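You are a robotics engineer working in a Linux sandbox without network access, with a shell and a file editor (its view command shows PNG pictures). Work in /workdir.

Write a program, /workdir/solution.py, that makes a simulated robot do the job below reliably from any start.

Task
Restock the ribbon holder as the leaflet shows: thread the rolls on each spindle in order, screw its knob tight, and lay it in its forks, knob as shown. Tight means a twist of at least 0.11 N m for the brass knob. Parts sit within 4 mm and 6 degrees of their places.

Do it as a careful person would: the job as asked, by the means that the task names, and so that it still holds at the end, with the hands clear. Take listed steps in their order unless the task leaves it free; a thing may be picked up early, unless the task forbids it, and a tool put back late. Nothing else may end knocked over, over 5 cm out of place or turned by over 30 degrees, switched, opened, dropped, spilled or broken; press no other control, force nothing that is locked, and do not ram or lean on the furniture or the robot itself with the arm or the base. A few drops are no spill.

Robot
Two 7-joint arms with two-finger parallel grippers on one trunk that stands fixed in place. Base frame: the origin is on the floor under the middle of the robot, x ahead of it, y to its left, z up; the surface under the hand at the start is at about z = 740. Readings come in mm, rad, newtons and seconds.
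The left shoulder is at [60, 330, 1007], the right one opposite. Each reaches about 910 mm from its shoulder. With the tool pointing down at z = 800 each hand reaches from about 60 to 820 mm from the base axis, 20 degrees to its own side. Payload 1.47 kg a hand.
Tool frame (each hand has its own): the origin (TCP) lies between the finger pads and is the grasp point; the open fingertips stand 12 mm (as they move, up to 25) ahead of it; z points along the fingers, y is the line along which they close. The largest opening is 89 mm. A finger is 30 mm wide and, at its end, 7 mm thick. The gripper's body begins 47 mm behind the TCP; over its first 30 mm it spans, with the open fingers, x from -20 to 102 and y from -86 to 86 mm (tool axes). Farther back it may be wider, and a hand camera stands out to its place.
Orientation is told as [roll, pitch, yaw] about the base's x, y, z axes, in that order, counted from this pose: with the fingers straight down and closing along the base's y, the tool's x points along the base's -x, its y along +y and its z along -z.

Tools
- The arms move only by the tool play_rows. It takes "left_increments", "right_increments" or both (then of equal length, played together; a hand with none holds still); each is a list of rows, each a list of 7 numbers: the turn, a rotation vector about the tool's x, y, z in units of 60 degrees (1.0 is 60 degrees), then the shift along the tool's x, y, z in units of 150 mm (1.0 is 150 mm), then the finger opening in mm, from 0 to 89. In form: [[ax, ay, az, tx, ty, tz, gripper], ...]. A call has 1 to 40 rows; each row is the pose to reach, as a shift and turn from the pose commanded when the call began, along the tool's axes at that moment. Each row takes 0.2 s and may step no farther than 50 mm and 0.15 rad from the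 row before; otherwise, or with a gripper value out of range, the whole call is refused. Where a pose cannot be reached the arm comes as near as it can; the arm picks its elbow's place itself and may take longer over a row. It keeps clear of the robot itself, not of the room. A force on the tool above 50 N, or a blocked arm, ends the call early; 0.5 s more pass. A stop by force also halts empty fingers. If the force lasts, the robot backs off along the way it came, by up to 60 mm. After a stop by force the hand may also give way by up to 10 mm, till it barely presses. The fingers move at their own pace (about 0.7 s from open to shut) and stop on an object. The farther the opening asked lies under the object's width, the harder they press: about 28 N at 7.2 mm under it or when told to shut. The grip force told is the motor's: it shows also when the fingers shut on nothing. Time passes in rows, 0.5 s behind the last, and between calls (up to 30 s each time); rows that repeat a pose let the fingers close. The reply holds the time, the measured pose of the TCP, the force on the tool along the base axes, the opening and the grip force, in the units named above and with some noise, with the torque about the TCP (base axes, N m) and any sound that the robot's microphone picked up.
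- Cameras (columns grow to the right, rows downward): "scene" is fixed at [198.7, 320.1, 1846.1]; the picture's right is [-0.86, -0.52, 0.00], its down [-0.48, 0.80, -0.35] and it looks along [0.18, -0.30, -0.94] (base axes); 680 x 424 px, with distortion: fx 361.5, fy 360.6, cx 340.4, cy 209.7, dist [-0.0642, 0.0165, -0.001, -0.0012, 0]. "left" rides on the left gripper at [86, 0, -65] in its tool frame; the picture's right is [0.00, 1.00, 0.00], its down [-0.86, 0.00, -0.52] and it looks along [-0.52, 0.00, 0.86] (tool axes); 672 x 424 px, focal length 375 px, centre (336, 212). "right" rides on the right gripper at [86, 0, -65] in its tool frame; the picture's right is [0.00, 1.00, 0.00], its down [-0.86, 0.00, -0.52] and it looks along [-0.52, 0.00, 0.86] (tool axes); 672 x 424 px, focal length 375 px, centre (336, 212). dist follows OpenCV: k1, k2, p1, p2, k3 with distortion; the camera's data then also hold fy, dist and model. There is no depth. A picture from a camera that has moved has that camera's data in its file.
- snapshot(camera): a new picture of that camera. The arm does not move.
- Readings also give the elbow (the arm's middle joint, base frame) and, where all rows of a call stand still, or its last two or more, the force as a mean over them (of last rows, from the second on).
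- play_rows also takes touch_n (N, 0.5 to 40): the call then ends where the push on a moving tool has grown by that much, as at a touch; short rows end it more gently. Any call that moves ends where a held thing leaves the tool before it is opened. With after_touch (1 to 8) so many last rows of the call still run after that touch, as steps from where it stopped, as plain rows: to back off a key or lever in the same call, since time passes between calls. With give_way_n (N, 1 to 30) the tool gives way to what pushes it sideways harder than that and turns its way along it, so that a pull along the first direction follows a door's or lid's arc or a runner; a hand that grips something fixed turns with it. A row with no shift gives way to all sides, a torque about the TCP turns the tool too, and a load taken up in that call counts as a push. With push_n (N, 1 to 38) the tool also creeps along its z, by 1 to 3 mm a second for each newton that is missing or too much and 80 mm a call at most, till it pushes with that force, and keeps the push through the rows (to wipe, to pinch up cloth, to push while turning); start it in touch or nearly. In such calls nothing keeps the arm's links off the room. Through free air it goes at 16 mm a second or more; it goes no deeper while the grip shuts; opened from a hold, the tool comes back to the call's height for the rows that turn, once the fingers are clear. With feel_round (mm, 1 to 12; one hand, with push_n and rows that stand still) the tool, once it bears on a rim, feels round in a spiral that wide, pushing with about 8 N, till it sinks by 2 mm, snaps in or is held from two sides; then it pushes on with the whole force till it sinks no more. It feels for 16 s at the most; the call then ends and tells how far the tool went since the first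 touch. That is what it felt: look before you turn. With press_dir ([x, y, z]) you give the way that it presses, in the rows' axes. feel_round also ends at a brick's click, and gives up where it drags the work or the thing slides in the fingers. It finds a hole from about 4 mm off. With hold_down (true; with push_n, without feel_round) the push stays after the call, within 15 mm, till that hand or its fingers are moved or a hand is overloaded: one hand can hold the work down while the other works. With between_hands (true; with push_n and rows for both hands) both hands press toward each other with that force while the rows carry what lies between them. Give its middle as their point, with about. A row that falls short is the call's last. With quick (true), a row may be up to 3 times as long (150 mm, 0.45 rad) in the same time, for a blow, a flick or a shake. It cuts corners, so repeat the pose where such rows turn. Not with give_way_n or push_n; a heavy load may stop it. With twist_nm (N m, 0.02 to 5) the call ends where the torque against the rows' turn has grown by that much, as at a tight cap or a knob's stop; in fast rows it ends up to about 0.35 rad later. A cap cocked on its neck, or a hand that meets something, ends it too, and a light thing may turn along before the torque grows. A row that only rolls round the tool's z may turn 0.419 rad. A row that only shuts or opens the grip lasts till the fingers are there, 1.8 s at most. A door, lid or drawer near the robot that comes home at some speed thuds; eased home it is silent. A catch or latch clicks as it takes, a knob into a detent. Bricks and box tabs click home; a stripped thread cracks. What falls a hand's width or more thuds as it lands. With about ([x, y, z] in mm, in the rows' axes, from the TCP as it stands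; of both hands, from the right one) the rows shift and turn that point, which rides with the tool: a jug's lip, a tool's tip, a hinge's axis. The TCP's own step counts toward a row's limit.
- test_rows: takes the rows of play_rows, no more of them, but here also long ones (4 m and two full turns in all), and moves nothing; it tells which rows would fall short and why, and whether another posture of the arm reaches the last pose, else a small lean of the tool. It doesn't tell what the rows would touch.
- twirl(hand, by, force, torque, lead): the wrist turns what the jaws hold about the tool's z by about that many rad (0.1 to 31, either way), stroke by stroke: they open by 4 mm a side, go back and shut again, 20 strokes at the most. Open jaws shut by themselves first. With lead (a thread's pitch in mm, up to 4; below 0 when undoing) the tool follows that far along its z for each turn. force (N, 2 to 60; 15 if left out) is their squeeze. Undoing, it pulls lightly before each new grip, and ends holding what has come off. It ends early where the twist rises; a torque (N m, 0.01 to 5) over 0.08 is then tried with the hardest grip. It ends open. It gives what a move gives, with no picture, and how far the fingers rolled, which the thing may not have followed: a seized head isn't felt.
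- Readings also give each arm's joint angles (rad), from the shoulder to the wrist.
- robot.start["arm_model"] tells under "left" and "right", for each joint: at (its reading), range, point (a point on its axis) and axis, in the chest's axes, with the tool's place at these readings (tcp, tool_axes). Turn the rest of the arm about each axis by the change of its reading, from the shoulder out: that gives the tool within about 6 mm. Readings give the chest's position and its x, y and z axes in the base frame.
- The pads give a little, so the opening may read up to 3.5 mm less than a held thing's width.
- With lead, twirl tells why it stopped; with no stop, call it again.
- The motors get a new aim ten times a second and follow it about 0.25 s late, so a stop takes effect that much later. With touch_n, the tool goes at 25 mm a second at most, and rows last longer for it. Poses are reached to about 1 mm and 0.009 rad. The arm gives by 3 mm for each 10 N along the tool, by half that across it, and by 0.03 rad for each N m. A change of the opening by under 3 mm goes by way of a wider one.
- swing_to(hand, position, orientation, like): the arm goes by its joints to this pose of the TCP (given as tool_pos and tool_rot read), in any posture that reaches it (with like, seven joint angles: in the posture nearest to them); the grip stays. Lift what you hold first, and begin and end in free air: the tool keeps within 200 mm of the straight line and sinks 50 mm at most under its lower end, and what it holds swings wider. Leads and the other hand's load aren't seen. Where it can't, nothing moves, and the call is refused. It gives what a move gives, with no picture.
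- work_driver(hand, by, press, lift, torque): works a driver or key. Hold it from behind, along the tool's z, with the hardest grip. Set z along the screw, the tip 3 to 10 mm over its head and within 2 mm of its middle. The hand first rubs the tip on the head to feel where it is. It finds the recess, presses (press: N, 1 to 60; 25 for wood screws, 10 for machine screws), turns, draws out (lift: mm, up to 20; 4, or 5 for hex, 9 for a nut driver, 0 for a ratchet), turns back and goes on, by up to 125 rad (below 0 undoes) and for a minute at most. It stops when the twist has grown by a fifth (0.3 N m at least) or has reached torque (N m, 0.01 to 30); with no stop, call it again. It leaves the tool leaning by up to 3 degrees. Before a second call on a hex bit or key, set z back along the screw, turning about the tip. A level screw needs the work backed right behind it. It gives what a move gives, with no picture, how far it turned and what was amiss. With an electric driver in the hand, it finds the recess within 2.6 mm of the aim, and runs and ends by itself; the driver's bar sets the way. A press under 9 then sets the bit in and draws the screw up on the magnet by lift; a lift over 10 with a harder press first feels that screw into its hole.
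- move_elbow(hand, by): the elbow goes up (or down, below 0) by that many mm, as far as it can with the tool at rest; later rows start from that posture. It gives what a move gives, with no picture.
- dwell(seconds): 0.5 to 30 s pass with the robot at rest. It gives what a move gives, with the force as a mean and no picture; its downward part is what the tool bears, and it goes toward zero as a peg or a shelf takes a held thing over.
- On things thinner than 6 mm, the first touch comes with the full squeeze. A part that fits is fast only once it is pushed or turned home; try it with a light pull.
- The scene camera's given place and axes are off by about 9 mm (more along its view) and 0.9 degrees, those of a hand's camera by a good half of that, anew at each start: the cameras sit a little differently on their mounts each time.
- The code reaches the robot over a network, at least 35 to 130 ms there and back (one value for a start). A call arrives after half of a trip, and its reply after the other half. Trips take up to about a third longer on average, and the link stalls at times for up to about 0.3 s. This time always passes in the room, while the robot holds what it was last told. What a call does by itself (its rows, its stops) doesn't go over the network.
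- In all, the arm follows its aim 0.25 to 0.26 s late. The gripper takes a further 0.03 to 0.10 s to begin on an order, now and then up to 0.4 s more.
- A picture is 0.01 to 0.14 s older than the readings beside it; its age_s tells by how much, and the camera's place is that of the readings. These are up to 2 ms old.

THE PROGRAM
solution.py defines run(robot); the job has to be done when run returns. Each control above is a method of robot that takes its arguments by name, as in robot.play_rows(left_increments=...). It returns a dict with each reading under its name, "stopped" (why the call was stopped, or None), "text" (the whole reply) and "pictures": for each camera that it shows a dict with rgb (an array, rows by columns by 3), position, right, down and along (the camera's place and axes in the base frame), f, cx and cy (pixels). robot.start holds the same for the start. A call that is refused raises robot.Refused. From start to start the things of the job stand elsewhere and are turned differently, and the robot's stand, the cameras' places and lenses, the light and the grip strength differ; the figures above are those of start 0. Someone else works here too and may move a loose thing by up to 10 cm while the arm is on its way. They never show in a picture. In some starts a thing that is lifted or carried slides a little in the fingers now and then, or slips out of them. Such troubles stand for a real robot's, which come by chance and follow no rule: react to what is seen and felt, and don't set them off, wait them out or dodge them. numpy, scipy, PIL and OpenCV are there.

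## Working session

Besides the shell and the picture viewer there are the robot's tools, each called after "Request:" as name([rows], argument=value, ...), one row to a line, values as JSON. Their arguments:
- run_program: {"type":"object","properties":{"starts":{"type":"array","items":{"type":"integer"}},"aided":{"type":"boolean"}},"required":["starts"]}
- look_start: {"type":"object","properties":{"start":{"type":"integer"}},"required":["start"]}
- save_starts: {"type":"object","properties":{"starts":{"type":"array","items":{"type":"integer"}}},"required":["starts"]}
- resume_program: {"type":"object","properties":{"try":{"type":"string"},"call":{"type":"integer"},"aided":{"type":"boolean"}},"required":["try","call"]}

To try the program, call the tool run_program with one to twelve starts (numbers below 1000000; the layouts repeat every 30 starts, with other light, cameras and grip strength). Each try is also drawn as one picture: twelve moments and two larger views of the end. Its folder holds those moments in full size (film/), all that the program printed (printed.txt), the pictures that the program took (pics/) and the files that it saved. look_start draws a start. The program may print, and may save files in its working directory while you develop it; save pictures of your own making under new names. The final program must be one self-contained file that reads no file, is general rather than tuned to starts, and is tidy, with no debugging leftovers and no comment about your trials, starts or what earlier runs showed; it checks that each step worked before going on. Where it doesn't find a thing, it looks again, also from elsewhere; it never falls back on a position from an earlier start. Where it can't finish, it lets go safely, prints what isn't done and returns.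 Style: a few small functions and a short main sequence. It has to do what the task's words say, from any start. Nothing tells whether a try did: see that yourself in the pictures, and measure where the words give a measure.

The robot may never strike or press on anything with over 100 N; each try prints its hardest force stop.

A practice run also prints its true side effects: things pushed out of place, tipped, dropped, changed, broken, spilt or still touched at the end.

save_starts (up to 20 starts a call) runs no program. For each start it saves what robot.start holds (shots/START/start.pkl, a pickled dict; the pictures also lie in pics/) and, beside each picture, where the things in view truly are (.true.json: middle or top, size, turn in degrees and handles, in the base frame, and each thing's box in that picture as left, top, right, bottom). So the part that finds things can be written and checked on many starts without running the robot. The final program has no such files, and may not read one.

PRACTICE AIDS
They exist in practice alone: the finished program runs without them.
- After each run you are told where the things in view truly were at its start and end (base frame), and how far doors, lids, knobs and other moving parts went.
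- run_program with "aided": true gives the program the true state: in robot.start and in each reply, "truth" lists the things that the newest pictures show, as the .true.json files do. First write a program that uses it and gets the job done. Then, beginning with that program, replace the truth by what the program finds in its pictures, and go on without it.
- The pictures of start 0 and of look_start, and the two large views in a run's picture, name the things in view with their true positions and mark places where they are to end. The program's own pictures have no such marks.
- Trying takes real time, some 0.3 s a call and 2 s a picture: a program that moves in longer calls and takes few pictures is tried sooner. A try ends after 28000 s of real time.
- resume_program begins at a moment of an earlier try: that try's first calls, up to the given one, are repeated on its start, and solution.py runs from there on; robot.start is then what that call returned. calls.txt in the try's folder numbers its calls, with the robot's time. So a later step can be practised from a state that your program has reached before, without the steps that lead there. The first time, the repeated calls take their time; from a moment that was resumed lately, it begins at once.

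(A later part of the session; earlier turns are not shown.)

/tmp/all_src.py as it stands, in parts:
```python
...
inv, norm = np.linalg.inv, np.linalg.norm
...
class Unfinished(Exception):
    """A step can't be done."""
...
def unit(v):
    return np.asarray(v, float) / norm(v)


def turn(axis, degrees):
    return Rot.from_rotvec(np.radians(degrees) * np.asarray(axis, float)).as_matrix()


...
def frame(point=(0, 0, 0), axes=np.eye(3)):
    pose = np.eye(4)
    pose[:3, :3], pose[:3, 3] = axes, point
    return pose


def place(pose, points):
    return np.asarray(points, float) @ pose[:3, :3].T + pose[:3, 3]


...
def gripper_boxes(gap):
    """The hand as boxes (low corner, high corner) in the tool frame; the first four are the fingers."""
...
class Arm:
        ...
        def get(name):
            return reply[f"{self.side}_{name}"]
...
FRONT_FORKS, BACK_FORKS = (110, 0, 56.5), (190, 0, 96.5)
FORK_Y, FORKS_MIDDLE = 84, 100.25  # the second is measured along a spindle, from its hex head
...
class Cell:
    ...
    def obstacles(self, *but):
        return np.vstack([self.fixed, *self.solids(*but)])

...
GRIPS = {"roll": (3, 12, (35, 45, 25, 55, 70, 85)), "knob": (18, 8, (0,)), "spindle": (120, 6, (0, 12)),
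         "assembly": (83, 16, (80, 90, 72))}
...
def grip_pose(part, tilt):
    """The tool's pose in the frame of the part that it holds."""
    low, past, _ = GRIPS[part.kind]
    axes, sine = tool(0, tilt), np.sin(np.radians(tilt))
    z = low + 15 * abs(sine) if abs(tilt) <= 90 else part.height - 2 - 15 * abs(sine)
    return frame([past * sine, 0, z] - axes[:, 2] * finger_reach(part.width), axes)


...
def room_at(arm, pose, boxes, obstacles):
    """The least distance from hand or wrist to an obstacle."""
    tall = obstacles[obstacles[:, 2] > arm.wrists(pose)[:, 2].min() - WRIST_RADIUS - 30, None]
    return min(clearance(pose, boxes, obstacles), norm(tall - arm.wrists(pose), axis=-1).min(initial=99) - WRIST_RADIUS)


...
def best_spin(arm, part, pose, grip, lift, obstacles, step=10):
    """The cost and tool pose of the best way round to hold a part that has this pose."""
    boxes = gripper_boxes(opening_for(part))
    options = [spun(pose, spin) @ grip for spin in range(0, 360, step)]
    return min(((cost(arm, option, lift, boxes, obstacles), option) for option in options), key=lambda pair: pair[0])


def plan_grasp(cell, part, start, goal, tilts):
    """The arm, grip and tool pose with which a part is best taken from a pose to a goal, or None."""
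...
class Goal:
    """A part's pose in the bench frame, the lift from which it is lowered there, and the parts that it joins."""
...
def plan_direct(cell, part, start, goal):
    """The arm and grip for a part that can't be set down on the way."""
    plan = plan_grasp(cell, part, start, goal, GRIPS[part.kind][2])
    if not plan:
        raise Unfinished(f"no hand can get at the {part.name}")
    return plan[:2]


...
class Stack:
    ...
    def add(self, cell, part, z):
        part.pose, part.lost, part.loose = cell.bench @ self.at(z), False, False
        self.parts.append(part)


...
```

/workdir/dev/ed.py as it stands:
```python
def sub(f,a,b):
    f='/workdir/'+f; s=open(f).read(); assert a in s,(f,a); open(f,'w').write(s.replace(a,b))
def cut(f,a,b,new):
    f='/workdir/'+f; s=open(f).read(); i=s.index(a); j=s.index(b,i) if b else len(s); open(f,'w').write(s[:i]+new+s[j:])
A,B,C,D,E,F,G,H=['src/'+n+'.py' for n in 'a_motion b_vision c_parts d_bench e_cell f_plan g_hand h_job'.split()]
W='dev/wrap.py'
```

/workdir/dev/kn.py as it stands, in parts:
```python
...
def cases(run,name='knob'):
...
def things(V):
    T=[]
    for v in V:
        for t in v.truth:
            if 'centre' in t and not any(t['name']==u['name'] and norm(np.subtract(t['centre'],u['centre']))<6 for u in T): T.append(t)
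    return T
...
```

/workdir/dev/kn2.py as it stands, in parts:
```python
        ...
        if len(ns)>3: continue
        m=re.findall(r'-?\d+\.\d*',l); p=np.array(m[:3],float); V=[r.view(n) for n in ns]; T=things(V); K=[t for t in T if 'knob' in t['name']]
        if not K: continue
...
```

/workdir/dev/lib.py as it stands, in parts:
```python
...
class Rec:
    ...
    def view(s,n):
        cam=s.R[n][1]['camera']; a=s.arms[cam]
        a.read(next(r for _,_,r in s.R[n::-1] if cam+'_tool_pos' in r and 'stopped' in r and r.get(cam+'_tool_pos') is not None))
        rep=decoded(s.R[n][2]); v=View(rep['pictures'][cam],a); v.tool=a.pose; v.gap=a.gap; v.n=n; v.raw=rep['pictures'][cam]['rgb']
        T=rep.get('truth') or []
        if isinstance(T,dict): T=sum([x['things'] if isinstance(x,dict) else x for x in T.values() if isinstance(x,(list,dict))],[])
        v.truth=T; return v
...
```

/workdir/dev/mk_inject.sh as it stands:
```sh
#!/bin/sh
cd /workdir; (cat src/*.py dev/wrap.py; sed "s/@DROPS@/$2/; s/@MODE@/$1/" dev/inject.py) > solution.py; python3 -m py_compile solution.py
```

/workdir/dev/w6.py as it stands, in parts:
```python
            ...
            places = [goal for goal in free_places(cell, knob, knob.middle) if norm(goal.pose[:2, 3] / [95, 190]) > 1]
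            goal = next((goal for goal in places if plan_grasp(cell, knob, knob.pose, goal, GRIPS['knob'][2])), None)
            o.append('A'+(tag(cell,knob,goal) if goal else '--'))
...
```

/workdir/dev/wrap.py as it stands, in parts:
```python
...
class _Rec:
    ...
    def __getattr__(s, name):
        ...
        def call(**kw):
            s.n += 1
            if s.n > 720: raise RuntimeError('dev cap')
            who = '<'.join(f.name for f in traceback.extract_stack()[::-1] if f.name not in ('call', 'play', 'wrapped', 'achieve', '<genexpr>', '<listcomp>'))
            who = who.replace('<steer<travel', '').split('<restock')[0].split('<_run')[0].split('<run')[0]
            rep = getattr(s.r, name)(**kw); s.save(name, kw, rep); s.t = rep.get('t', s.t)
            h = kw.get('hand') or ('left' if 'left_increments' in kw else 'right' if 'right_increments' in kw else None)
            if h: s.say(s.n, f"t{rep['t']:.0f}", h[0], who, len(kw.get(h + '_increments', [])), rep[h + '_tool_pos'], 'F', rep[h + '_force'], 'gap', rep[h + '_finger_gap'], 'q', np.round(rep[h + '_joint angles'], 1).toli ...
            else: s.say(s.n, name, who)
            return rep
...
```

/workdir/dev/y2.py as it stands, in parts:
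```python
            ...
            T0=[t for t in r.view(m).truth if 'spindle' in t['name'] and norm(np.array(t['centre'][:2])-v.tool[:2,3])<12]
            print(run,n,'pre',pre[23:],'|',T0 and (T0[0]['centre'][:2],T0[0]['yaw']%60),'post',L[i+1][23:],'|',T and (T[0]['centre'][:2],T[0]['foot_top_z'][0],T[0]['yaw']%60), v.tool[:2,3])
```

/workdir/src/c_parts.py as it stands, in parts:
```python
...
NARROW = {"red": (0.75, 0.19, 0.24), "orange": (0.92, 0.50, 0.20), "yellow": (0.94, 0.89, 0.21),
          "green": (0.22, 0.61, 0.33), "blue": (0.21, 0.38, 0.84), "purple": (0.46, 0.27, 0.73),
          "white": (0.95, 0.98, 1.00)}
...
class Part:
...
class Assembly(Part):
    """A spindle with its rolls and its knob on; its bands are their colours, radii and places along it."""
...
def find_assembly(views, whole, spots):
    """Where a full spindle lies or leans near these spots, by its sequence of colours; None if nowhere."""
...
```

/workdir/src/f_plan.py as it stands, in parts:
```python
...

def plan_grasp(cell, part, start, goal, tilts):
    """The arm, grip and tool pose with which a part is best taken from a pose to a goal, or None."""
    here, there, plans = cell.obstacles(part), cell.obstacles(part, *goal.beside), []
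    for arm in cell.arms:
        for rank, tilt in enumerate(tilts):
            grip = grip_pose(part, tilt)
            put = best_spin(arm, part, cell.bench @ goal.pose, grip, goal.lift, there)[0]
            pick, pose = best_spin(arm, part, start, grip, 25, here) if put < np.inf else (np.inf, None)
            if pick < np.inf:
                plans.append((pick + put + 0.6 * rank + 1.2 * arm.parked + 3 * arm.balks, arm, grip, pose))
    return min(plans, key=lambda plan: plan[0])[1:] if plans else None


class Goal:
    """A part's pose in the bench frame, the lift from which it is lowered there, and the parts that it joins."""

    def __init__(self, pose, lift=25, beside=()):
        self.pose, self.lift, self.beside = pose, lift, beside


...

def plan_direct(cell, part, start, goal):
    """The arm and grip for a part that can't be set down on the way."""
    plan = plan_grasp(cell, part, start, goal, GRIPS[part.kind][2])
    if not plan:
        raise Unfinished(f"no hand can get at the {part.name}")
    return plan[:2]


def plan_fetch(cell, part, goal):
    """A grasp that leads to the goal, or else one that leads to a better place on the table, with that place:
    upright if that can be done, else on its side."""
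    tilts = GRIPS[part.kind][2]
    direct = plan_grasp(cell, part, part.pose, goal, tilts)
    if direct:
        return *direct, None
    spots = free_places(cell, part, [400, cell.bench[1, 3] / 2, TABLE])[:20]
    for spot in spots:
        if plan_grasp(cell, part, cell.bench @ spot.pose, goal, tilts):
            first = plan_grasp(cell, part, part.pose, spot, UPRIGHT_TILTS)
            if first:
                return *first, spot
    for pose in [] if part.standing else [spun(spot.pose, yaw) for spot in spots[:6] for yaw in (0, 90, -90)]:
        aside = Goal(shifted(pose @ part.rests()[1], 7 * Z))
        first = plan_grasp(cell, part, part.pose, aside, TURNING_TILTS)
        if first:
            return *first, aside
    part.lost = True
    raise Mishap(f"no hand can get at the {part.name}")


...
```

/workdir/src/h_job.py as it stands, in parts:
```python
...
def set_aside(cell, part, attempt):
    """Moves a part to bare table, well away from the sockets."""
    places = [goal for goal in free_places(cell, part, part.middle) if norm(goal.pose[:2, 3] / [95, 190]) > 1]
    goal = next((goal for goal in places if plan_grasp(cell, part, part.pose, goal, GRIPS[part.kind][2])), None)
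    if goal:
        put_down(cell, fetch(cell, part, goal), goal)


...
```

```bash
cd /workdir; sed -i 's/if s.n > 720/if s.n > 900/' dev/wrap.py; dev/mk_inject.sh job "assembly=2"
```

```text
(no output)
```

Request:
run_program(starts=[62,71,81,73,60,65], aided=true)

```text
start 62: the program ran to its end; ended at 625 s after 245 calls; force stops 0; side effects: none; picture: runs/023_start62/film.png
truly, at the start (base frame, mm): silver spindle middle [679.0, 425.0, 831.0], turned 24.0 degrees; narrow ribbon roll middle [577.0, 355.0, 750.0], turned -41.0 degrees; narrow ribbon roll middle [693.0, 513.0, 750.0], turned 121.0 degrees; narrow ribbon roll middle [538.0, 487.0, 750.0], turned 6.0 degrees; narrow ribbon roll middle [433.0, 269.0, 750.0], turned -94.0 degrees; narrow ribbon roll middle [545.0, 585.0, 750.0], turned -58.0 degrees; narrow ribbon roll middle [448.0, 582.0, 750.0], turned -112.0 degrees; narrow ribbon roll middle [411.0, 356.0, 750.0], turned 70.0 degrees; silver spindle middle [420.0, 176.0, 831.0], turned 143.0 degrees; wide ribbon roll middle [485.0, -61.0, 754.0], turned 123.0 degrees; wide ribbon roll middle [569.0, -61.0, 754.0], turned -90.0 degrees; wide ribbon roll middle [677.0, -74.0, 754.0], turned 69.0 degrees; wide ribbon roll middle [547.0, -291.0, 754.0], turned 125.0 degrees; wide ribbon roll middle [441.0, -184.0, 754.0], turned 50.0 degrees; brass knob middle [676.0, 304.0, 756.0], turned 66.0 degrees; brass knob middle [401.0, -50.0, 756.0], turned 155.0 degrees
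truly, at the end (base frame, mm): silver spindle middle [520.0, 65.0, 835.0], turned 30.0 degrees; narrow ribbon roll middle [576.0, 175.0, 766.0], turned 0.0 degrees; narrow ribbon roll middle [576.0, 155.0, 766.0], turned 180.0 degrees; narrow ribbon roll middle [576.0, 136.0, 766.0], turned 180.0 degrees; narrow ribbon roll middle [576.0, 116.0, 766.0], turned -1.0 degrees; narrow ribbon roll middle [576.0, 96.0, 766.0], turned 179.0 degrees; narrow ribbon roll middle [576.0, 77.0, 766.0], turned 179.0 degrees; narrow ribbon roll middle [576.0, 56.0, 766.0], turned -180.0 degrees; silver spindle middle [576.0, 122.0, 764.0], turned -179.0 degrees; wide ribbon roll middle [485.0, -61.0, 754.0], turned 123.0 degrees; wide ribbon roll middle [569.0, -61.0, 754.0], turned -90.0 degrees; wide ribbon roll middle [677.0, -74.0, 754.0], turned 69.0 degrees; wide ribbon roll middle [547.0, -291.0, 754.0], turned 125.0 degrees; wide ribbon roll middle [441.0, -184.0, 754.0], turned 50.0 degrees; brass knob middle [577.0, 24.0, 764.0], turned -179.0 degrees; brass knob middle [401.0, -50.0, 756.0], turned 155.0 degrees
[232 t603] lay_spindle: the assembly slipped out of the fingers
[243 t618] Stopped: no hand can get at the assembly. Not in place: pink, teal, black, gold, brown, knob, assembly
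end 245 624.9

start 71: the program ran to its end; ended at 588 s after 220 calls; force stops 0; side effects: none; picture: runs/023_start71/film.png
truly, at the start (base frame, mm): silver spindle middle [663.0, -147.0, 831.0], turned 62.0 degrees; narrow ribbon roll middle [600.0, 326.0, 750.0], turned 11.0 degrees; narrow ribbon roll middle [497.0, 244.0, 750.0], turned -54.0 degrees; narrow ribbon roll middle [483.0, 453.0, 750.0], turned -167.0 degrees; narrow ribbon roll middle [593.0, 233.0, 750.0], turned 105.0 degrees; narrow ribbon roll middle [805.0, 204.0, 750.0], turned -88.0 degrees; narrow ribbon roll middle [418.0, 81.0, 750.0], turned -26.0 degrees; narrow ribbon roll middle [686.0, 239.0, 750.0], turned -2.0 degrees; silver spindle middle [520.0, -35.0, 835.0], turned -90.0 degrees; wide ribbon roll middle [568.0, -278.0, 754.0], turned -89.0 degrees; wide ribbon roll middle [450.0, -141.0, 754.0], turned -94.0 degrees; wide ribbon roll middle [516.0, -367.0, 754.0], turned -22.0 degrees; wide ribbon roll middle [423.0, -47.0, 754.0], turned 22.0 degrees; wide ribbon roll middle [575.0, -156.0, 754.0], turned -83.0 degrees; brass knob middle [580.0, -53.0, 756.0], turned -65.0 degrees; brass knob middle [384.0, -136.0, 756.0], turned -100.0 degrees
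truly, at the end (base frame, mm): silver spindle middle [576.0, 22.0, 764.0], turned 180.0 degrees; narrow ribbon roll middle [576.0, 75.0, 766.0], turned 0.0 degrees; narrow ribbon roll middle [575.0, 56.0, 766.0], turned 0.0 degrees; narrow ribbon roll middle [576.0, 36.0, 766.0], turned 180.0 degrees; narrow ribbon roll middle [576.0, -4.0, 766.0], turned 180.0 degrees; narrow ribbon roll middle [576.0, -23.0, 766.0], turned 0.0 degrees; narrow ribbon roll middle [576.0, -43.0, 766.0], turned 0.0 degrees; silver spindle middle [520.0, -35.0, 835.0], turned -90.0 degrees; wide ribbon roll middle [568.0, -278.0, 754.0], turned -89.0 degrees; wide ribbon roll middle [450.0, -141.0, 754.0], turned -94.0 degrees; wide ribbon roll middle [516.0, -367.0, 754.0], turned -22.0 degrees; wide ribbon roll middle [423.0, -47.0, 754.0], turned 22.0 degrees; wide ribbon roll middle [575.0, -156.0, 754.0], turned -83.0 degrees; brass knob middle [723.0, -191.0, 756.0], turned -80.0 degrees; brass knob middle [576.0, -75.0, 764.0], turned 0.0 degrees; leaflet middle [914.0, -112.0, 873.0], turned -84.0 degrees
[207 t566] lay_spindle: the assembly slipped out of the fingers
[218 t582] Stopped: no hand can get at the assembly. Not in place: pink, teal, black, gold, brown, knob, assembly
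end 220 587.7

start 81: the program ran to its end; ended at 739 s after 291 calls; force stops 0; side effects: none; picture: runs/023_start81/film.png
truly, at the start (base frame, mm): silver spindle middle [464.0, 282.0, 831.0], turned -165.0 degrees; narrow ribbon roll middle [416.0, 509.0, 750.0], turned 114.0 degrees; narrow ribbon roll middle [558.0, 379.0, 750.0], turned -4.0 degrees; narrow ribbon roll middle [369.0, 366.0, 750.0], turned -38.0 degrees; narrow ribbon roll middle [727.0, 534.0, 750.0], turned 13.0 degrees; narrow ribbon roll middle [634.0, 462.0, 750.0], turned 56.0 degrees; narrow ribbon roll middle [670.0, 267.0, 750.0], turned -154.0 degrees; narrow ribbon roll middle [485.0, 643.0, 750.0], turned 55.0 degrees; silver spindle middle [385.0, 140.0, 831.0], turned 162.0 degrees; wide ribbon roll middle [692.0, -229.0, 754.0], turned 161.0 degrees; wide ribbon roll middle [537.0, -219.0, 754.0], turned -113.0 degrees; wide ribbon roll middle [708.0, -118.0, 754.0], turned -126.0 degrees; wide ribbon roll middle [410.0, -222.0, 754.0], turned 179.0 degrees; wide ribbon roll middle [583.0, -99.0, 754.0], turned 41.0 degrees; brass knob middle [337.0, -93.0, 756.0], turned -34.0 degrees; brass knob middle [388.0, -25.0, 756.0], turned -87.0 degrees
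truly, at the end (base frame, mm): silver spindle middle [470.0, 65.0, 835.0], turned -151.0 degrees; narrow ribbon roll middle [526.0, 166.0, 766.0], turned 0.0 degrees; narrow ribbon roll middle [525.0, 147.0, 766.0], turned 0.0 degrees; narrow ribbon roll middle [526.0, 127.0, 766.0], turned 0.0 degrees; narrow ribbon roll middle [526.0, 107.0, 766.0], turned 0.0 degrees; narrow ribbon roll middle [526.0, 88.0, 766.0], turned 0.0 degrees; narrow ribbon roll middle [526.0, 68.0, 766.0], turned 180.0 degrees; narrow ribbon roll middle [526.0, 48.0, 766.0], turned -180.0 degrees; silver spindle middle [526.0, 113.0, 764.0], turned -179.0 degrees; wide ribbon roll middle [692.0, -229.0, 754.0], turned 161.0 degrees; wide ribbon roll middle [537.0, -219.0, 754.0], turned -113.0 degrees; wide ribbon roll middle [708.0, -118.0, 754.0], turned -126.0 degrees; wide ribbon roll middle [410.0, -222.0, 754.0], turned 179.0 degrees; wide ribbon roll middle [583.0, -99.0, 754.0], turned 41.0 degrees; brass knob middle [337.0, -93.0, 756.0], turned -34.0 degrees; brass knob middle [527.0, 16.0, 764.0], turned 1.0 degrees
[145 t329] thread_roll: the blue slipped out of the fingers
[179 t389] thread_roll: the purple slipped out of the fingers
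[228 t479] screw_knob: the knob slipped out of the fingers
[278 t717] lay_spindle: the assembly slipped out of the fingers
[289 t733] Stopped: no hand can get at the assembly. Not in place: pink, teal, black, gold, brown, knob, assembly
end 291 739.0

start 73: the program ran to its end; ended at 561 s after 206 calls; force stops 0; side effects: none; picture: runs/023_start73/film.png
truly, at the start (base frame, mm): silver spindle middle [484.0, 178.0, 831.0], turned 168.0 degrees; narrow ribbon roll middle [582.0, 483.0, 750.0], turned 142.0 degrees; narrow ribbon roll middle [710.0, 400.0, 750.0], turned -95.0 degrees; narrow ribbon roll middle [717.0, 241.0, 750.0], turned 178.0 degrees; narrow ribbon roll middle [510.0, 370.0, 750.0], turned -31.0 degrees; narrow ribbon roll middle [687.0, 313.0, 750.0], turned 0.0 degrees; narrow ribbon roll middle [578.0, 243.0, 750.0], turned -165.0 degrees; narrow ribbon roll middle [471.0, 90.0, 750.0], turned 52.0 degrees; silver spindle middle [570.0, 15.0, 835.0], turned -90.0 degrees; wide ribbon roll middle [708.0, -172.0, 754.0], turned 43.0 degrees; wide ribbon roll middle [484.0, -162.0, 754.0], turned 4.0 degrees; wide ribbon roll middle [726.0, -277.0, 754.0], turned -95.0 degrees; wide ribbon roll middle [591.0, -295.0, 754.0], turned 36.0 degrees; wide ribbon roll middle [583.0, -112.0, 754.0], turned 22.0 degrees; brass knob middle [792.0, 299.0, 756.0], turned -143.0 degrees; brass knob middle [477.0, -67.0, 756.0], turned 24.0 degrees
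truly, at the end (base frame, mm): silver spindle middle [654.0, 27.0, 773.0], turned 152.0 degrees; narrow ribbon roll middle [681.0, 73.0, 774.0], turned 147.0 degrees; narrow ribbon roll middle [670.0, 56.0, 774.0], turned -33.0 degrees; narrow ribbon roll middle [661.0, 38.0, 774.0], turned 147.0 degrees; narrow ribbon roll middle [651.0, 21.0, 774.0], turned -32.0 degrees; narrow ribbon roll middle [639.0, 2.0, 773.0], turned -32.0 degrees; narrow ribbon roll middle [629.0, -15.0, 770.0], turned 153.0 degrees; narrow ribbon roll middle [621.0, -33.0, 770.0], turned -30.0 degrees; silver spindle middle [569.0, 15.0, 835.0], turned -91.0 degrees; wide ribbon roll middle [708.0, -172.0, 754.0], turned 43.0 degrees; wide ribbon roll middle [484.0, -162.0, 754.0], turned 4.0 degrees; wide ribbon roll middle [726.0, -277.0, 754.0], turned -95.0 degrees; wide ribbon roll middle [591.0, -295.0, 754.0], turned 36.0 degrees; wide ribbon roll middle [583.0, -112.0, 754.0], turned 22.0 degrees; brass knob middle [792.0, 299.0, 756.0], turned -143.0 degrees; brass knob middle [606.0, -57.0, 771.0], turned -29.0 degrees
[193 t538] lay_spindle: the assembly slipped out of the fingers
[204 t554] Stopped: no hand can get at the assembly. Not in place: pink, teal, black, gold, brown, knob, assembly
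end 206 560.5

start 60: the program ran to its end; ended at 619 s after 241 calls; force stops 0; side effects: none; picture: runs/023_start60/film.png
truly, at the start (base frame, mm): silver spindle middle [421.0, 174.0, 831.0], turned -72.0 degrees; narrow ribbon roll middle [409.0, 483.0, 750.0], turned -150.0 degrees; narrow ribbon roll middle [562.0, 467.0, 750.0], turned 133.0 degrees; narrow ribbon roll middle [349.0, 281.0, 750.0], turned -5.0 degrees; narrow ribbon roll middle [654.0, 210.0, 750.0], turned 17.0 degrees; narrow ribbon roll middle [313.0, 397.0, 750.0], turned 120.0 degrees; narrow ribbon roll middle [513.0, 248.0, 750.0], turned 142.0 degrees; narrow ribbon roll middle [442.0, 337.0, 750.0], turned -155.0 degrees; silver spindle middle [317.0, 51.0, 831.0], turned -171.0 degrees; wide ribbon roll middle [437.0, -389.0, 754.0], turned -125.0 degrees; wide ribbon roll middle [376.0, -279.0, 754.0], turned 11.0 degrees; wide ribbon roll middle [654.0, -141.0, 754.0], turned -142.0 degrees; wide ribbon roll middle [673.0, -291.0, 754.0], turned -149.0 degrees; wide ribbon roll middle [386.0, -164.0, 754.0], turned 8.0 degrees; brass knob middle [463.0, -140.0, 756.0], turned 121.0 degrees; brass knob middle [499.0, -291.0, 756.0], turned 2.0 degrees
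truly, at the end (base frame, mm): silver spindle middle [476.0, -34.0, 764.0], turned 179.0 degrees; narrow ribbon roll middle [476.0, 19.0, 766.0], turned 179.0 degrees; narrow ribbon roll middle [476.0, 0.0, 766.0], turned -1.0 degrees; narrow ribbon roll middle [476.0, -20.0, 766.0], turned -1.0 degrees; narrow ribbon roll middle [476.0, -39.0, 766.0], turned -1.0 degrees; narrow ribbon roll middle [476.0, -59.0, 766.0], turned 180.0 degrees; narrow ribbon roll middle [475.0, -79.0, 766.0], turned 179.0 degrees; narrow ribbon roll middle [475.0, -98.0, 766.0], turned 179.0 degrees; silver spindle middle [420.0, -35.0, 835.0], turned 151.0 degrees; wide ribbon roll middle [437.0, -389.0, 754.0], turned -125.0 degrees; wide ribbon roll middle [376.0, -279.0, 754.0], turned 11.0 degrees; wide ribbon roll middle [654.0, -141.0, 754.0], turned -142.0 degrees; wide ribbon roll middle [673.0, -291.0, 754.0], turned -149.0 degrees; wide ribbon roll middle [386.0, -164.0, 754.0], turned 8.0 degrees; brass knob middle [474.0, -131.0, 764.0], turned -1.0 degrees; brass knob middle [499.0, -291.0, 756.0], turned 2.0 degrees
[228 t595] lay_spindle: the assembly slipped out of the fingers
[239 t612] Stopped: no hand can get at the assembly. Not in place: pink, teal, black, gold, brown, knob, assembly
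end 241 618.6

start 65: the program ran to its end; ended at 673 s after 256 calls; force stops 0; side effects: none; picture: runs/023_start65/film.png
truly, at the start (base frame, mm): silver spindle middle [505.0, 93.0, 831.0], turned -170.0 degrees; narrow ribbon roll middle [385.0, 14.0, 750.0], turned 73.0 degrees; narrow ribbon roll middle [391.0, 343.0, 750.0], turned 106.0 degrees; narrow ribbon roll middle [536.0, 274.0, 750.0], turned 128.0 degrees; narrow ribbon roll middle [508.0, 175.0, 750.0], turned -37.0 degrees; narrow ribbon roll middle [372.0, 218.0, 750.0], turned -147.0 degrees; narrow ribbon roll middle [367.0, 105.0, 750.0], turned 16.0 degrees; narrow ribbon roll middle [666.0, 277.0, 750.0], turned 180.0 degrees; silver spindle middle [377.0, -117.0, 831.0], turned 88.0 degrees; wide ribbon roll middle [414.0, -360.0, 754.0], turned 176.0 degrees; wide ribbon roll middle [461.0, -204.0, 754.0], turned -113.0 degrees; wide ribbon roll middle [673.0, -368.0, 754.0], turned -29.0 degrees; wide ribbon roll middle [625.0, -249.0, 754.0], turned 173.0 degrees; wide ribbon roll middle [513.0, -362.0, 754.0], turned 43.0 degrees; brass knob middle [642.0, 205.0, 756.0], turned -2.0 degrees; brass knob middle [529.0, -104.0, 756.0], turned 59.0 degrees
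truly, at the end (base frame, mm): silver spindle middle [526.0, -41.0, 764.0], turned 180.0 degrees; narrow ribbon roll middle [526.0, 13.0, 766.0], turned 180.0 degrees; narrow ribbon roll middle [526.0, -7.0, 766.0], turned 0.0 degrees; narrow ribbon roll middle [526.0, -26.0, 766.0], turned -180.0 degrees; narrow ribbon roll middle [526.0, -66.0, 766.0], turned -179.0 degrees; narrow ribbon roll middle [526.0, -86.0, 766.0], turned 0.0 degrees; narrow ribbon roll middle [526.0, -107.0, 766.0], turned -180.0 degrees; silver spindle middle [470.0, -85.0, 835.0], turned 90.0 degrees; wide ribbon roll middle [414.0, -360.0, 754.0], turned 176.0 degrees; wide ribbon roll middle [461.0, -204.0, 754.0], turned -113.0 degrees; wide ribbon roll middle [673.0, -368.0, 754.0], turned -29.0 degrees; wide ribbon roll middle [625.0, -249.0, 754.0], turned 173.0 degrees; wide ribbon roll middle [513.0, -362.0, 754.0], turned 43.0 degrees; brass knob middle [526.0, -138.0, 764.0], turned 0.0 degrees; brass knob middle [539.0, -242.0, 756.0], turned 59.0 degrees; leaflet middle [817.0, -97.0, 873.0], turned -89.0 degrees
[140 t295] thread_roll: the fingers did not close on the green
[243 t651] lay_spindle: the assembly slipped out of the fingers
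[254 t667] Stopped: no hand can get at the assembly. Not in place: pink, teal, black, gold, brown, knob, assembly
end 256 672.5
```

```bash
cd /workdir/dev; cat > e.py <<'E'
from ed import *
cut(F,'def plan_grasp','class Goal','''def plan_grasp(cell, part, start, goal, tilts=None, nudge=(0, 0)):
    """The arm, grip and tool pose with which a part is best taken from a pose to a goal, or None.
    The nudge moves the grip along the part and back from it."""
    here, there, plans = cell.obstacles(part), cell.obstacles(part, *goal.beside), []
    for arm in cell.arms:
        for rank, tilt in enumerate(tilts or GRIPS[part.kind][2]):
            grip = frame(nudge[0] * Z) @ grip_pose(part, tilt) @ frame(-nudge[1] * Z)
            put = best_spin(arm, part, cell.bench @ goal.pose, grip, goal.lift, there)[0]
            pick, pose = best_spin(arm, part, start, grip, 25, here) if put < np.inf else (np.inf, None)
            if pick < np.inf:
                plans.append((pick + put + 0.6 * rank + 1.2 * arm.parked + 3 * arm.balks, arm, grip, pose))
    return min(plans, key=lambda plan: plan[0])[1:] if plans else None


''')
cut(F,'def plan_direct','def plan_fetch','''def plan_direct(cell, part, start, goal):
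    """The arm and grip for a part that can't be set down on the way."""
    for nudge in [(0, 0)] + [(along, 8) for along in (0, -20, 20, -40, 40)] * (part.kind == "assembly"):
        plan = plan_grasp(cell, part, start, goal, nudge=nudge)
        if plan:
            return plan[:2]
    raise Unfinished(f"no hand can get at the {part.name}")


''')
sub(F,'''    tilts = GRIPS[part.kind][2]
    direct = plan_grasp(cell, part, part.pose, goal, tilts)
''','''    direct = plan_grasp(cell, part, part.pose, goal)
''')
sub(F,"if plan_grasp(cell, part, cell.bench @ spot.pose, goal, tilts):","if plan_grasp(cell, part, cell.bench @ spot.pose, goal):")
sub(H,"plan_grasp(cell, part, part.pose, goal, GRIPS[part.kind][2])","plan_grasp(cell, part, part.pose, goal)")
E
python3 e.py; cat > t1.py <<'E'
from kn import *
for s in (62,71,81,73,60,65):
    run=f'023_start{s}'; r,C=cases(run,'assembly'); cell=r.cell; ns,l=C[-1]; V=[r.view(n) for n in ns]; T=things(V)
    m=np.array(re.findall(r'-?\d+\.\d*',l),float)
    rolls=[Part(n) for n in NARROW]; w=Assembly(rolls,frame())
    sp=cell.spots[norm(cell.spots[:,:2]-m[:2],axis=1)<250]; w.pose=find_assembly(V,w,sp)
    S=[t for t in T if 'spindle' in t['name']]; t=[t for t in S if t['tilt']>30][0]; k=min([t for t in T if 'knob' in t['name']],key=lambda k:abs(k['tilt']-90))
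    ax=unit(np.subtract(k['centre'],t['centre'])); true_mid=np.array(t['centre'])+ax*(103-91.5)
    print(s,'est',place(inv(cell.bench),w.middle),'err',w.middle-true_mid,'axis',(w.pose[:3,2]-ax)*57)
    cell.parts=[w]
    for u in T:
        n={'wide ribbon roll':'pink','silver spindle':'spindle','brass knob':'knob'}.get(u['name'])
        if n and u['tilt']<5: cell.parts.append(Part(n,frame([*u['centre'][:2],u['foot_top_z'][0]])))
    goal=Goal(frame(np.add(FRONT_FORKS, FORKS_MIDDLE * Y), turn(X, 90)), 30)
    for nudge in [(0,0)]+[(a,8) for a in (0,-20,20,-40,40)]:
        pl=plan_grasp(cell,w,w.pose,goal,nudge=nudge)
        print('   ',nudge,pl and (pl[0].side,pl[2][:3,2]*57,round(room_at(pl[0],pl[2],gripper_boxes(68),cell.obstacles(w)),1)),end='')
    print()
E
python3 t1.py
```

```text
62 est [55.4 -8.1 24.2] err [-0.1  1.3  0.2] axis [-0.2  0.  -2.2]
    (0, 0) None    (0, 8) ('left', array([-10.3,   2.1, -56. ]), np.float64(3.7))    (-20, 8) ('left', array([-10.3,   2.1, -56. ]), np.float64(4.5))    (20, 8) None    (-40, 8) ('left', array([-10.3,   2.1, -56. ]), np.float64(5.4))    (40, 8) None
71 est [55.9 -6.5 26.4] err [-0.3  2.2  2.4] axis [-0.1  0.  -1.6]
    (0, 0) None    (0, 8) ('left', array([ -9.8,   1.6, -56.1]), np.float64(6.3))    (-20, 8) ('left', array([ -9.8,   1.6, -56.1]), np.float64(6.9))    (20, 8) ('left', array([ -9.8,   1.6, -56.1]), np.float64(3.3))    (-40, 8) ('left', array([ -9.8,   1.6, -56.1]), np.float64(7.6))    (40, 8) None
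81 est [ 55.  -17.5  24.1] err [-0.8  1.1  0.1] axis [ 0.1  0.  -2.2]
    (0, 0) None    (0, 8) ('left', array([-10.6,   2.1, -56. ]), np.float64(3.5))    (-20, 8) ('left', array([-10.6,   2.1, -56. ]), np.float64(4.3))    (20, 8) None    (-40, 8) ('left', array([ -0.7,   2.2, -57. ]), np.float64(5.4))    (40, 8) None
73 est [ 78.4 -53.7  30.2] err [ 1.1  0.2 -2.5] axis [-0.3  0.2 -1.3]
    (0, 0) None    (0, 8) None    (-20, 8) ('left', array([  9.9,  -2.9, -56.1]), np.float64(7.7))    (20, 8) None    (-40, 8) ('left', array([  9.9,  -2.9, -56.1]), np.float64(13.1))    (40, 8) None
60 est [ 55.  -63.   22.3] err [-0.3  2.1 -1.7] axis [ 0.8  0.1 -3. ]
    (0, 0) None    (0, 8) None    (-20, 8) None    (20, 8) None    (-40, 8) ('left', array([ -9.5,   3.1, -56.1]), np.float64(4.6))    (40, 8) None
65 est [ 55.2 -17.9  25. ] err [-0.3  3.2  1. ] axis [-0.1  0.  -1.4]
    (0, 0) None    (0, 8) ('left', array([ -9.8,   1.4, -56.1]), np.float64(5.0))    (-20, 8) ('left', array([ -9.8,   1.4, -56.1]), np.float64(5.5))    (20, 8) None    (-40, 8) ('left', array([ -9.8,   1.4, -56.1]), np.float64(6.0))    (40, 8) None
```

```bash
cd /workdir; sed -i "s/plan_grasp(cell, knob, knob.pose, goal, GRIPS\['knob'\]\[2\])/plan_grasp(cell, knob, knob.pose, goal)/" dev/w6.py; dev/mk_inject.sh job "assembly=2"
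```

```text
(no output)
```

Request:
run_program(starts=[62,71,73,60,65,66], aided=true)

```text
start 62: the program ran to its end; ended at 1010 s after 380 calls; force stops 0; side effects: none; picture: runs/024_start62/film.png
truly, at the start (base frame, mm): silver spindle middle [679.0, 425.0, 831.0], turned 24.0 degrees; narrow ribbon roll middle [577.0, 355.0, 750.0], turned -41.0 degrees; narrow ribbon roll middle [693.0, 513.0, 750.0], turned 121.0 degrees; narrow ribbon roll middle [538.0, 487.0, 750.0], turned 6.0 degrees; narrow ribbon roll middle [433.0, 269.0, 750.0], turned -94.0 degrees; narrow ribbon roll middle [545.0, 585.0, 750.0], turned -58.0 degrees; narrow ribbon roll middle [448.0, 582.0, 750.0], turned -112.0 degrees; narrow ribbon roll middle [411.0, 356.0, 750.0], turned 70.0 degrees; silver spindle middle [420.0, 176.0, 831.0], turned 143.0 degrees; wide ribbon roll middle [485.0, -61.0, 754.0], turned 123.0 degrees; wide ribbon roll middle [569.0, -61.0, 754.0], turned -90.0 degrees; wide ribbon roll middle [677.0, -74.0, 754.0], turned 69.0 degrees; wide ribbon roll middle [547.0, -291.0, 754.0], turned 125.0 degrees; wide ribbon roll middle [441.0, -184.0, 754.0], turned 50.0 degrees; brass knob middle [676.0, 304.0, 756.0], turned 66.0 degrees; brass knob middle [401.0, -50.0, 756.0], turned 155.0 degrees
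truly, at the end (base frame, mm): silver spindle middle [713.0, 123.0, 775.0], turned 29.0 degrees; narrow ribbon roll middle [629.0, 180.0, 796.0], turned -180.0 degrees; narrow ribbon roll middle [629.0, 160.0, 796.0], turned 0.0 degrees; narrow ribbon roll middle [629.0, 140.0, 796.0], turned 1.0 degrees; narrow ribbon roll middle [630.0, 120.0, 796.0], turned -180.0 degrees; narrow ribbon roll middle [630.0, 101.0, 796.0], turned -180.0 degrees; narrow ribbon roll middle [630.0, 62.0, 796.0], turned 0.0 degrees; silver spindle middle [630.0, 128.0, 798.0], turned -180.0 degrees; wide ribbon roll middle [692.0, 163.0, 777.0], turned 29.0 degrees; wide ribbon roll middle [705.0, 138.0, 777.0], turned -151.0 degrees; wide ribbon roll middle [718.0, 114.0, 777.0], turned -151.0 degrees; wide ribbon roll middle [732.0, 90.0, 777.0], turned -151.0 degrees; wide ribbon roll middle [746.0, 66.0, 777.0], turned -151.0 degrees; brass knob middle [630.0, 31.0, 798.0], turned 0.0 degrees; brass knob middle [760.0, 38.0, 776.0], turned 29.0 degrees; leaflet middle [865.0, 73.0, 873.0], turned -88.0 degrees
[223 t578] lay_spindle: the assembly slipped out of the fingers
[367 t988] lay_spindle: the assembly slipped out of the fingers
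[378 t1004] Stopped: no hand can get at the assembly. Not in place: assembly
end 380 1009.8

start 71: the program ran to its end; ended at 1040 s after 386 calls; force stops 0; side effects: none; picture: runs/024_start71/film.png
truly, at the start (base frame, mm): silver spindle middle [663.0, -147.0, 831.0], turned 62.0 degrees; narrow ribbon roll middle [600.0, 326.0, 750.0], turned 11.0 degrees; narrow ribbon roll middle [497.0, 244.0, 750.0], turned -54.0 degrees; narrow ribbon roll middle [483.0, 453.0, 750.0], turned -167.0 degrees; narrow ribbon roll middle [593.0, 233.0, 750.0], turned 105.0 degrees; narrow ribbon roll middle [805.0, 204.0, 750.0], turned -88.0 degrees; narrow ribbon roll middle [418.0, 81.0, 750.0], turned -26.0 degrees; narrow ribbon roll middle [686.0, 239.0, 750.0], turned -2.0 degrees; silver spindle middle [520.0, -35.0, 835.0], turned -90.0 degrees; wide ribbon roll middle [568.0, -278.0, 754.0], turned -89.0 degrees; wide ribbon roll middle [450.0, -141.0, 754.0], turned -94.0 degrees; wide ribbon roll middle [516.0, -367.0, 754.0], turned -22.0 degrees; wide ribbon roll middle [423.0, -47.0, 754.0], turned 22.0 degrees; wide ribbon roll middle [575.0, -156.0, 754.0], turned -83.0 degrees; brass knob middle [580.0, -53.0, 756.0], turned -65.0 degrees; brass knob middle [384.0, -136.0, 756.0], turned -100.0 degrees
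truly, at the end (base frame, mm): silver spindle middle [629.0, 25.0, 798.0], turned 0.0 degrees; narrow ribbon roll middle [628.0, 75.0, 797.0], turned -179.0 degrees; narrow ribbon roll middle [629.0, 55.0, 796.0], turned 179.0 degrees; narrow ribbon roll middle [629.0, 35.0, 796.0], turned 0.0 degrees; narrow ribbon roll middle [629.0, 15.0, 796.0], turned 0.0 degrees; narrow ribbon roll middle [629.0, -4.0, 796.0], turned 180.0 degrees; narrow ribbon roll middle [629.0, -24.0, 796.0], turned 180.0 degrees; narrow ribbon roll middle [629.0, -45.0, 796.0], turned 1.0 degrees; silver spindle middle [713.0, 57.0, 806.0], turned 116.0 degrees; wide ribbon roll middle [676.0, 76.0, 828.0], turned 52.0 degrees; wide ribbon roll middle [700.0, 64.0, 812.0], turned 82.0 degrees; wide ribbon roll middle [722.0, 53.0, 800.0], turned 77.0 degrees; wide ribbon roll middle [744.0, 42.0, 787.0], turned 47.0 degrees; wide ribbon roll middle [766.0, 31.0, 774.0], turned -156.0 degrees; brass knob middle [790.0, 19.0, 762.0], turned 98.0 degrees; brass knob middle [629.0, -73.0, 798.0], turned -180.0 degrees
[207 t570] lay_spindle: the assembly slipped out of the fingers
[373 t1019] lay_spindle: the assembly slipped out of the fingers
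[384 t1032] Stopped: no hand can get at the assembly. Not in place: assembly
end 386 1040.1

start 73: the program ran to its end; ended at 1090 s after 400 calls; force stops 0; side effects: none; picture: runs/024_start73/film.png
truly, at the start (base frame, mm): silver spindle middle [484.0, 178.0, 831.0], turned 168.0 degrees; narrow ribbon roll middle [582.0, 483.0, 750.0], turned 142.0 degrees; narrow ribbon roll middle [710.0, 400.0, 750.0], turned -95.0 degrees; narrow ribbon roll middle [717.0, 241.0, 750.0], turned 178.0 degrees; narrow ribbon roll middle [510.0, 370.0, 750.0], turned -31.0 degrees; narrow ribbon roll middle [687.0, 313.0, 750.0], turned 0.0 degrees; narrow ribbon roll middle [578.0, 243.0, 750.0], turned -165.0 degrees; narrow ribbon roll middle [471.0, 90.0, 750.0], turned 52.0 degrees; silver spindle middle [570.0, 15.0, 835.0], turned -90.0 degrees; wide ribbon roll middle [708.0, -172.0, 754.0], turned 43.0 degrees; wide ribbon roll middle [484.0, -162.0, 754.0], turned 4.0 degrees; wide ribbon roll middle [726.0, -277.0, 754.0], turned -95.0 degrees; wide ribbon roll middle [591.0, -295.0, 754.0], turned 36.0 degrees; wide ribbon roll middle [583.0, -112.0, 754.0], turned 22.0 degrees; brass knob middle [792.0, 299.0, 756.0], turned -143.0 degrees; brass knob middle [477.0, -67.0, 756.0], turned 24.0 degrees
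truly, at the end (base frame, mm): silver spindle middle [681.0, 76.0, 798.0], turned 0.0 degrees; narrow ribbon roll middle [681.0, 130.0, 796.0], turned 0.0 degrees; narrow ribbon roll middle [681.0, 110.0, 796.0], turned -180.0 degrees; narrow ribbon roll middle [681.0, 91.0, 796.0], turned 0.0 degrees; narrow ribbon roll middle [681.0, 71.0, 796.0], turned -180.0 degrees; narrow ribbon roll middle [681.0, 49.0, 796.0], turned 0.0 degrees; narrow ribbon roll middle [681.0, 29.0, 796.0], turned -180.0 degrees; narrow ribbon roll middle [681.0, 9.0, 796.0], turned -180.0 degrees; silver spindle middle [760.0, 76.0, 838.0], turned 0.0 degrees; wide ribbon roll middle [760.0, 125.0, 836.0], turned 0.0 degrees; wide ribbon roll middle [760.0, 98.0, 836.0], turned 0.0 degrees; wide ribbon roll middle [760.0, 70.0, 836.0], turned -180.0 degrees; wide ribbon roll middle [760.0, 41.0, 836.0], turned 0.0 degrees; wide ribbon roll middle [760.0, 13.0, 836.0], turned 3.0 degrees; brass knob middle [760.0, -21.0, 838.0], turned 180.0 degrees; brass knob middle [681.0, -21.0, 798.0], turned 180.0 degrees
[189 t535] lay_spindle: the assembly slipped out of the fingers
[309 t777] screw_knob: the fingers did not close on the knob
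[365 t1025] lay_spindle: the assembly slipped out of the fingers
end 400 1090.2

start 60: the program ran to its end; ended at 1103 s after 411 calls; force stops 0; side effects: none; picture: runs/024_start60/film.png
truly, at the start (base frame, mm): silver spindle middle [421.0, 174.0, 831.0], turned -72.0 degrees; narrow ribbon roll middle [409.0, 483.0, 750.0], turned -150.0 degrees; narrow ribbon roll middle [562.0, 467.0, 750.0], turned 133.0 degrees; narrow ribbon roll middle [349.0, 281.0, 750.0], turned -5.0 degrees; narrow ribbon roll middle [654.0, 210.0, 750.0], turned 17.0 degrees; narrow ribbon roll middle [313.0, 397.0, 750.0], turned 120.0 degrees; narrow ribbon roll middle [513.0, 248.0, 750.0], turned 142.0 degrees; narrow ribbon roll middle [442.0, 337.0, 750.0], turned -155.0 degrees; silver spindle middle [317.0, 51.0, 831.0], turned -171.0 degrees; wide ribbon roll middle [437.0, -389.0, 754.0], turned -125.0 degrees; wide ribbon roll middle [376.0, -279.0, 754.0], turned 11.0 degrees; wide ribbon roll middle [654.0, -141.0, 754.0], turned -142.0 degrees; wide ribbon roll middle [673.0, -291.0, 754.0], turned -149.0 degrees; wide ribbon roll middle [386.0, -164.0, 754.0], turned 8.0 degrees; brass knob middle [463.0, -140.0, 756.0], turned 121.0 degrees; brass knob middle [499.0, -291.0, 756.0], turned 2.0 degrees
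truly, at the end (base frame, mm): silver spindle middle [531.0, 29.0, 798.0], turned 0.0 degrees; narrow ribbon roll middle [531.0, 83.0, 796.0], turned 180.0 degrees; narrow ribbon roll middle [531.0, 64.0, 796.0], turned 0.0 degrees; narrow ribbon roll middle [531.0, 44.0, 796.0], turned 0.0 degrees; narrow ribbon roll middle [531.0, 24.0, 796.0], turned 0.0 degrees; narrow ribbon roll middle [531.0, 5.0, 796.0], turned 180.0 degrees; narrow ribbon roll middle [531.0, -15.0, 796.0], turned 180.0 degrees; narrow ribbon roll middle [531.0, -37.0, 797.0], turned 180.0 degrees; silver spindle middle [611.0, 28.0, 838.0], turned 0.0 degrees; wide ribbon roll middle [611.0, 78.0, 836.0], turned 180.0 degrees; wide ribbon roll middle [611.0, 50.0, 836.0], turned 0.0 degrees; wide ribbon roll middle [611.0, 22.0, 836.0], turned 0.0 degrees; wide ribbon roll middle [611.0, -6.0, 836.0], turned 0.0 degrees; wide ribbon roll middle [611.0, -34.0, 836.0], turned 180.0 degrees; brass knob middle [531.0, -68.0, 798.0], turned 180.0 degrees; brass knob middle [611.0, -69.0, 838.0], turned 180.0 degrees
[232 t609] lay_spindle: the assembly slipped out of the fingers
[377 t1046] lay_spindle: the assembly slipped out of the fingers
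end 411 1103.2

start 65: the program ran to its end; ended at 1075 s after 387 calls; force stops 0; side effects: none; picture: runs/024_start65/film.png
truly, at the start (base frame, mm): silver spindle middle [505.0, 93.0, 831.0], turned -170.0 degrees; narrow ribbon roll middle [385.0, 14.0, 750.0], turned 73.0 degrees; narrow ribbon roll middle [391.0, 343.0, 750.0], turned 106.0 degrees; narrow ribbon roll middle [536.0, 274.0, 750.0], turned 128.0 degrees; narrow ribbon roll middle [508.0, 175.0, 750.0], turned -37.0 degrees; narrow ribbon roll middle [372.0, 218.0, 750.0], turned -147.0 degrees; narrow ribbon roll middle [367.0, 105.0, 750.0], turned 16.0 degrees; narrow ribbon roll middle [666.0, 277.0, 750.0], turned 180.0 degrees; silver spindle middle [377.0, -117.0, 831.0], turned 88.0 degrees; wide ribbon roll middle [414.0, -360.0, 754.0], turned 176.0 degrees; wide ribbon roll middle [461.0, -204.0, 754.0], turned -113.0 degrees; wide ribbon roll middle [673.0, -368.0, 754.0], turned -29.0 degrees; wide ribbon roll middle [625.0, -249.0, 754.0], turned 173.0 degrees; wide ribbon roll middle [513.0, -362.0, 754.0], turned 43.0 degrees; brass knob middle [642.0, 205.0, 756.0], turned -2.0 degrees; brass knob middle [529.0, -104.0, 756.0], turned 59.0 degrees
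truly, at the end (base frame, mm): silver spindle middle [579.0, -22.0, 798.0], turned 0.0 degrees; narrow ribbon roll middle [579.0, 31.0, 796.0], turned 0.0 degrees; narrow ribbon roll middle [579.0, 11.0, 796.0], turned -180.0 degrees; narrow ribbon roll middle [579.0, -8.0, 796.0], turned -180.0 degrees; narrow ribbon roll middle [579.0, -28.0, 796.0], turned -180.0 degrees; narrow ribbon roll middle [579.0, -48.0, 796.0], turned 1.0 degrees; narrow ribbon roll middle [579.0, -69.0, 796.0], turned 0.0 degrees; narrow ribbon roll middle [579.0, -89.0, 796.0], turned 0.0 degrees; silver spindle middle [660.0, -19.0, 838.0], turned 0.0 degrees; wide ribbon roll middle [660.0, 30.0, 836.0], turned 180.0 degrees; wide ribbon roll middle [660.0, 2.0, 836.0], turned -180.0 degrees; wide ribbon roll middle [661.0, -25.0, 836.0], turned 180.0 degrees; wide ribbon roll middle [660.0, -53.0, 836.0], turned 0.0 degrees; wide ribbon roll middle [660.0, -81.0, 836.0], turned 0.0 degrees; brass knob middle [579.0, -119.0, 798.0], turned -180.0 degrees; brass knob middle [660.0, -116.0, 838.0], turned 0.0 degrees
[223 t598] lay_spindle: the assembly slipped out of the fingers
[356 t1019] lay_spindle: the assembly slipped out of the fingers
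end 387 1075.2

start 66: the program ran to its end; ended at 1633 s after 594 calls; force stops 0; side effects: ribbon rod0 is still touched; picture: runs/024_start66/film.png
truly, at the start (base frame, mm): silver spindle middle [671.0, 153.0, 831.0], turned 5.0 degrees; narrow ribbon roll middle [434.0, 354.0, 750.0], turned -143.0 degrees; narrow ribbon roll middle [420.0, 504.0, 750.0], turned 72.0 degrees; narrow ribbon roll middle [523.0, 258.0, 750.0], turned -83.0 degrees; narrow ribbon roll middle [511.0, 523.0, 750.0], turned 20.0 degrees; narrow ribbon roll middle [619.0, 274.0, 750.0], turned -94.0 degrees; narrow ribbon roll middle [304.0, 343.0, 750.0], turned -157.0 degrees; narrow ribbon roll middle [524.0, 372.0, 750.0], turned 60.0 degrees; silver spindle middle [363.0, 4.0, 831.0], turned -35.0 degrees; wide ribbon roll middle [374.0, -263.0, 754.0], turned -127.0 degrees; wide ribbon roll middle [338.0, -101.0, 754.0], turned 60.0 degrees; wide ribbon roll middle [499.0, -242.0, 754.0], turned 22.0 degrees; wide ribbon roll middle [427.0, -124.0, 754.0], turned -94.0 degrees; wide ribbon roll middle [528.0, -147.0, 754.0], turned 85.0 degrees; brass knob middle [343.0, 73.0, 756.0], turned 60.0 degrees; brass knob middle [340.0, -184.0, 756.0], turned -7.0 degrees
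truly, at the end (base frame, mm): silver spindle middle [248.0, 42.0, 767.0], turned -86.0 degrees; narrow ribbon roll middle [529.0, 136.0, 796.0], turned 180.0 degrees; narrow ribbon roll middle [529.0, 116.0, 796.0], turned 180.0 degrees; narrow ribbon roll middle [529.0, 97.0, 796.0], turned 0.0 degrees; narrow ribbon roll middle [529.0, 77.0, 796.0], turned 180.0 degrees; narrow ribbon roll middle [529.0, 57.0, 796.0], turned 0.0 degrees; narrow ribbon roll middle [529.0, 37.0, 796.0], turned -176.0 degrees; narrow ribbon roll middle [529.0, 14.0, 796.0], turned 180.0 degrees; silver spindle middle [529.0, 82.0, 798.0], turned 0.0 degrees; wide ribbon roll middle [198.0, 39.0, 762.0], turned -85.0 degrees; wide ribbon roll middle [226.0, 40.0, 764.0], turned 92.0 degrees; wide ribbon roll middle [257.0, 42.0, 769.0], turned -83.0 degrees; wide ribbon roll middle [286.0, 44.0, 769.0], turned 99.0 degrees; wide ribbon roll middle [314.0, 45.0, 769.0], turned 91.0 degrees; brass knob middle [529.0, -15.0, 798.0], turned 180.0 degrees; brass knob middle [345.0, 46.0, 772.0], turned -88.0 degrees
[149 t314] thread_roll: the fingers did not close on the blue
[217 t483] thread_roll: the purple could not be picked up
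[277 t654] thread_roll: the purple could not be picked up
[409 t1106] lay_spindle: the assembly slipped out of the fingers
[552 t1541] lay_spindle: the assembly slipped out of the fingers
[592 t1622] Stopped: the assembly is nowhere to be seen. Not in place: assembly
end 594 1632.8
```

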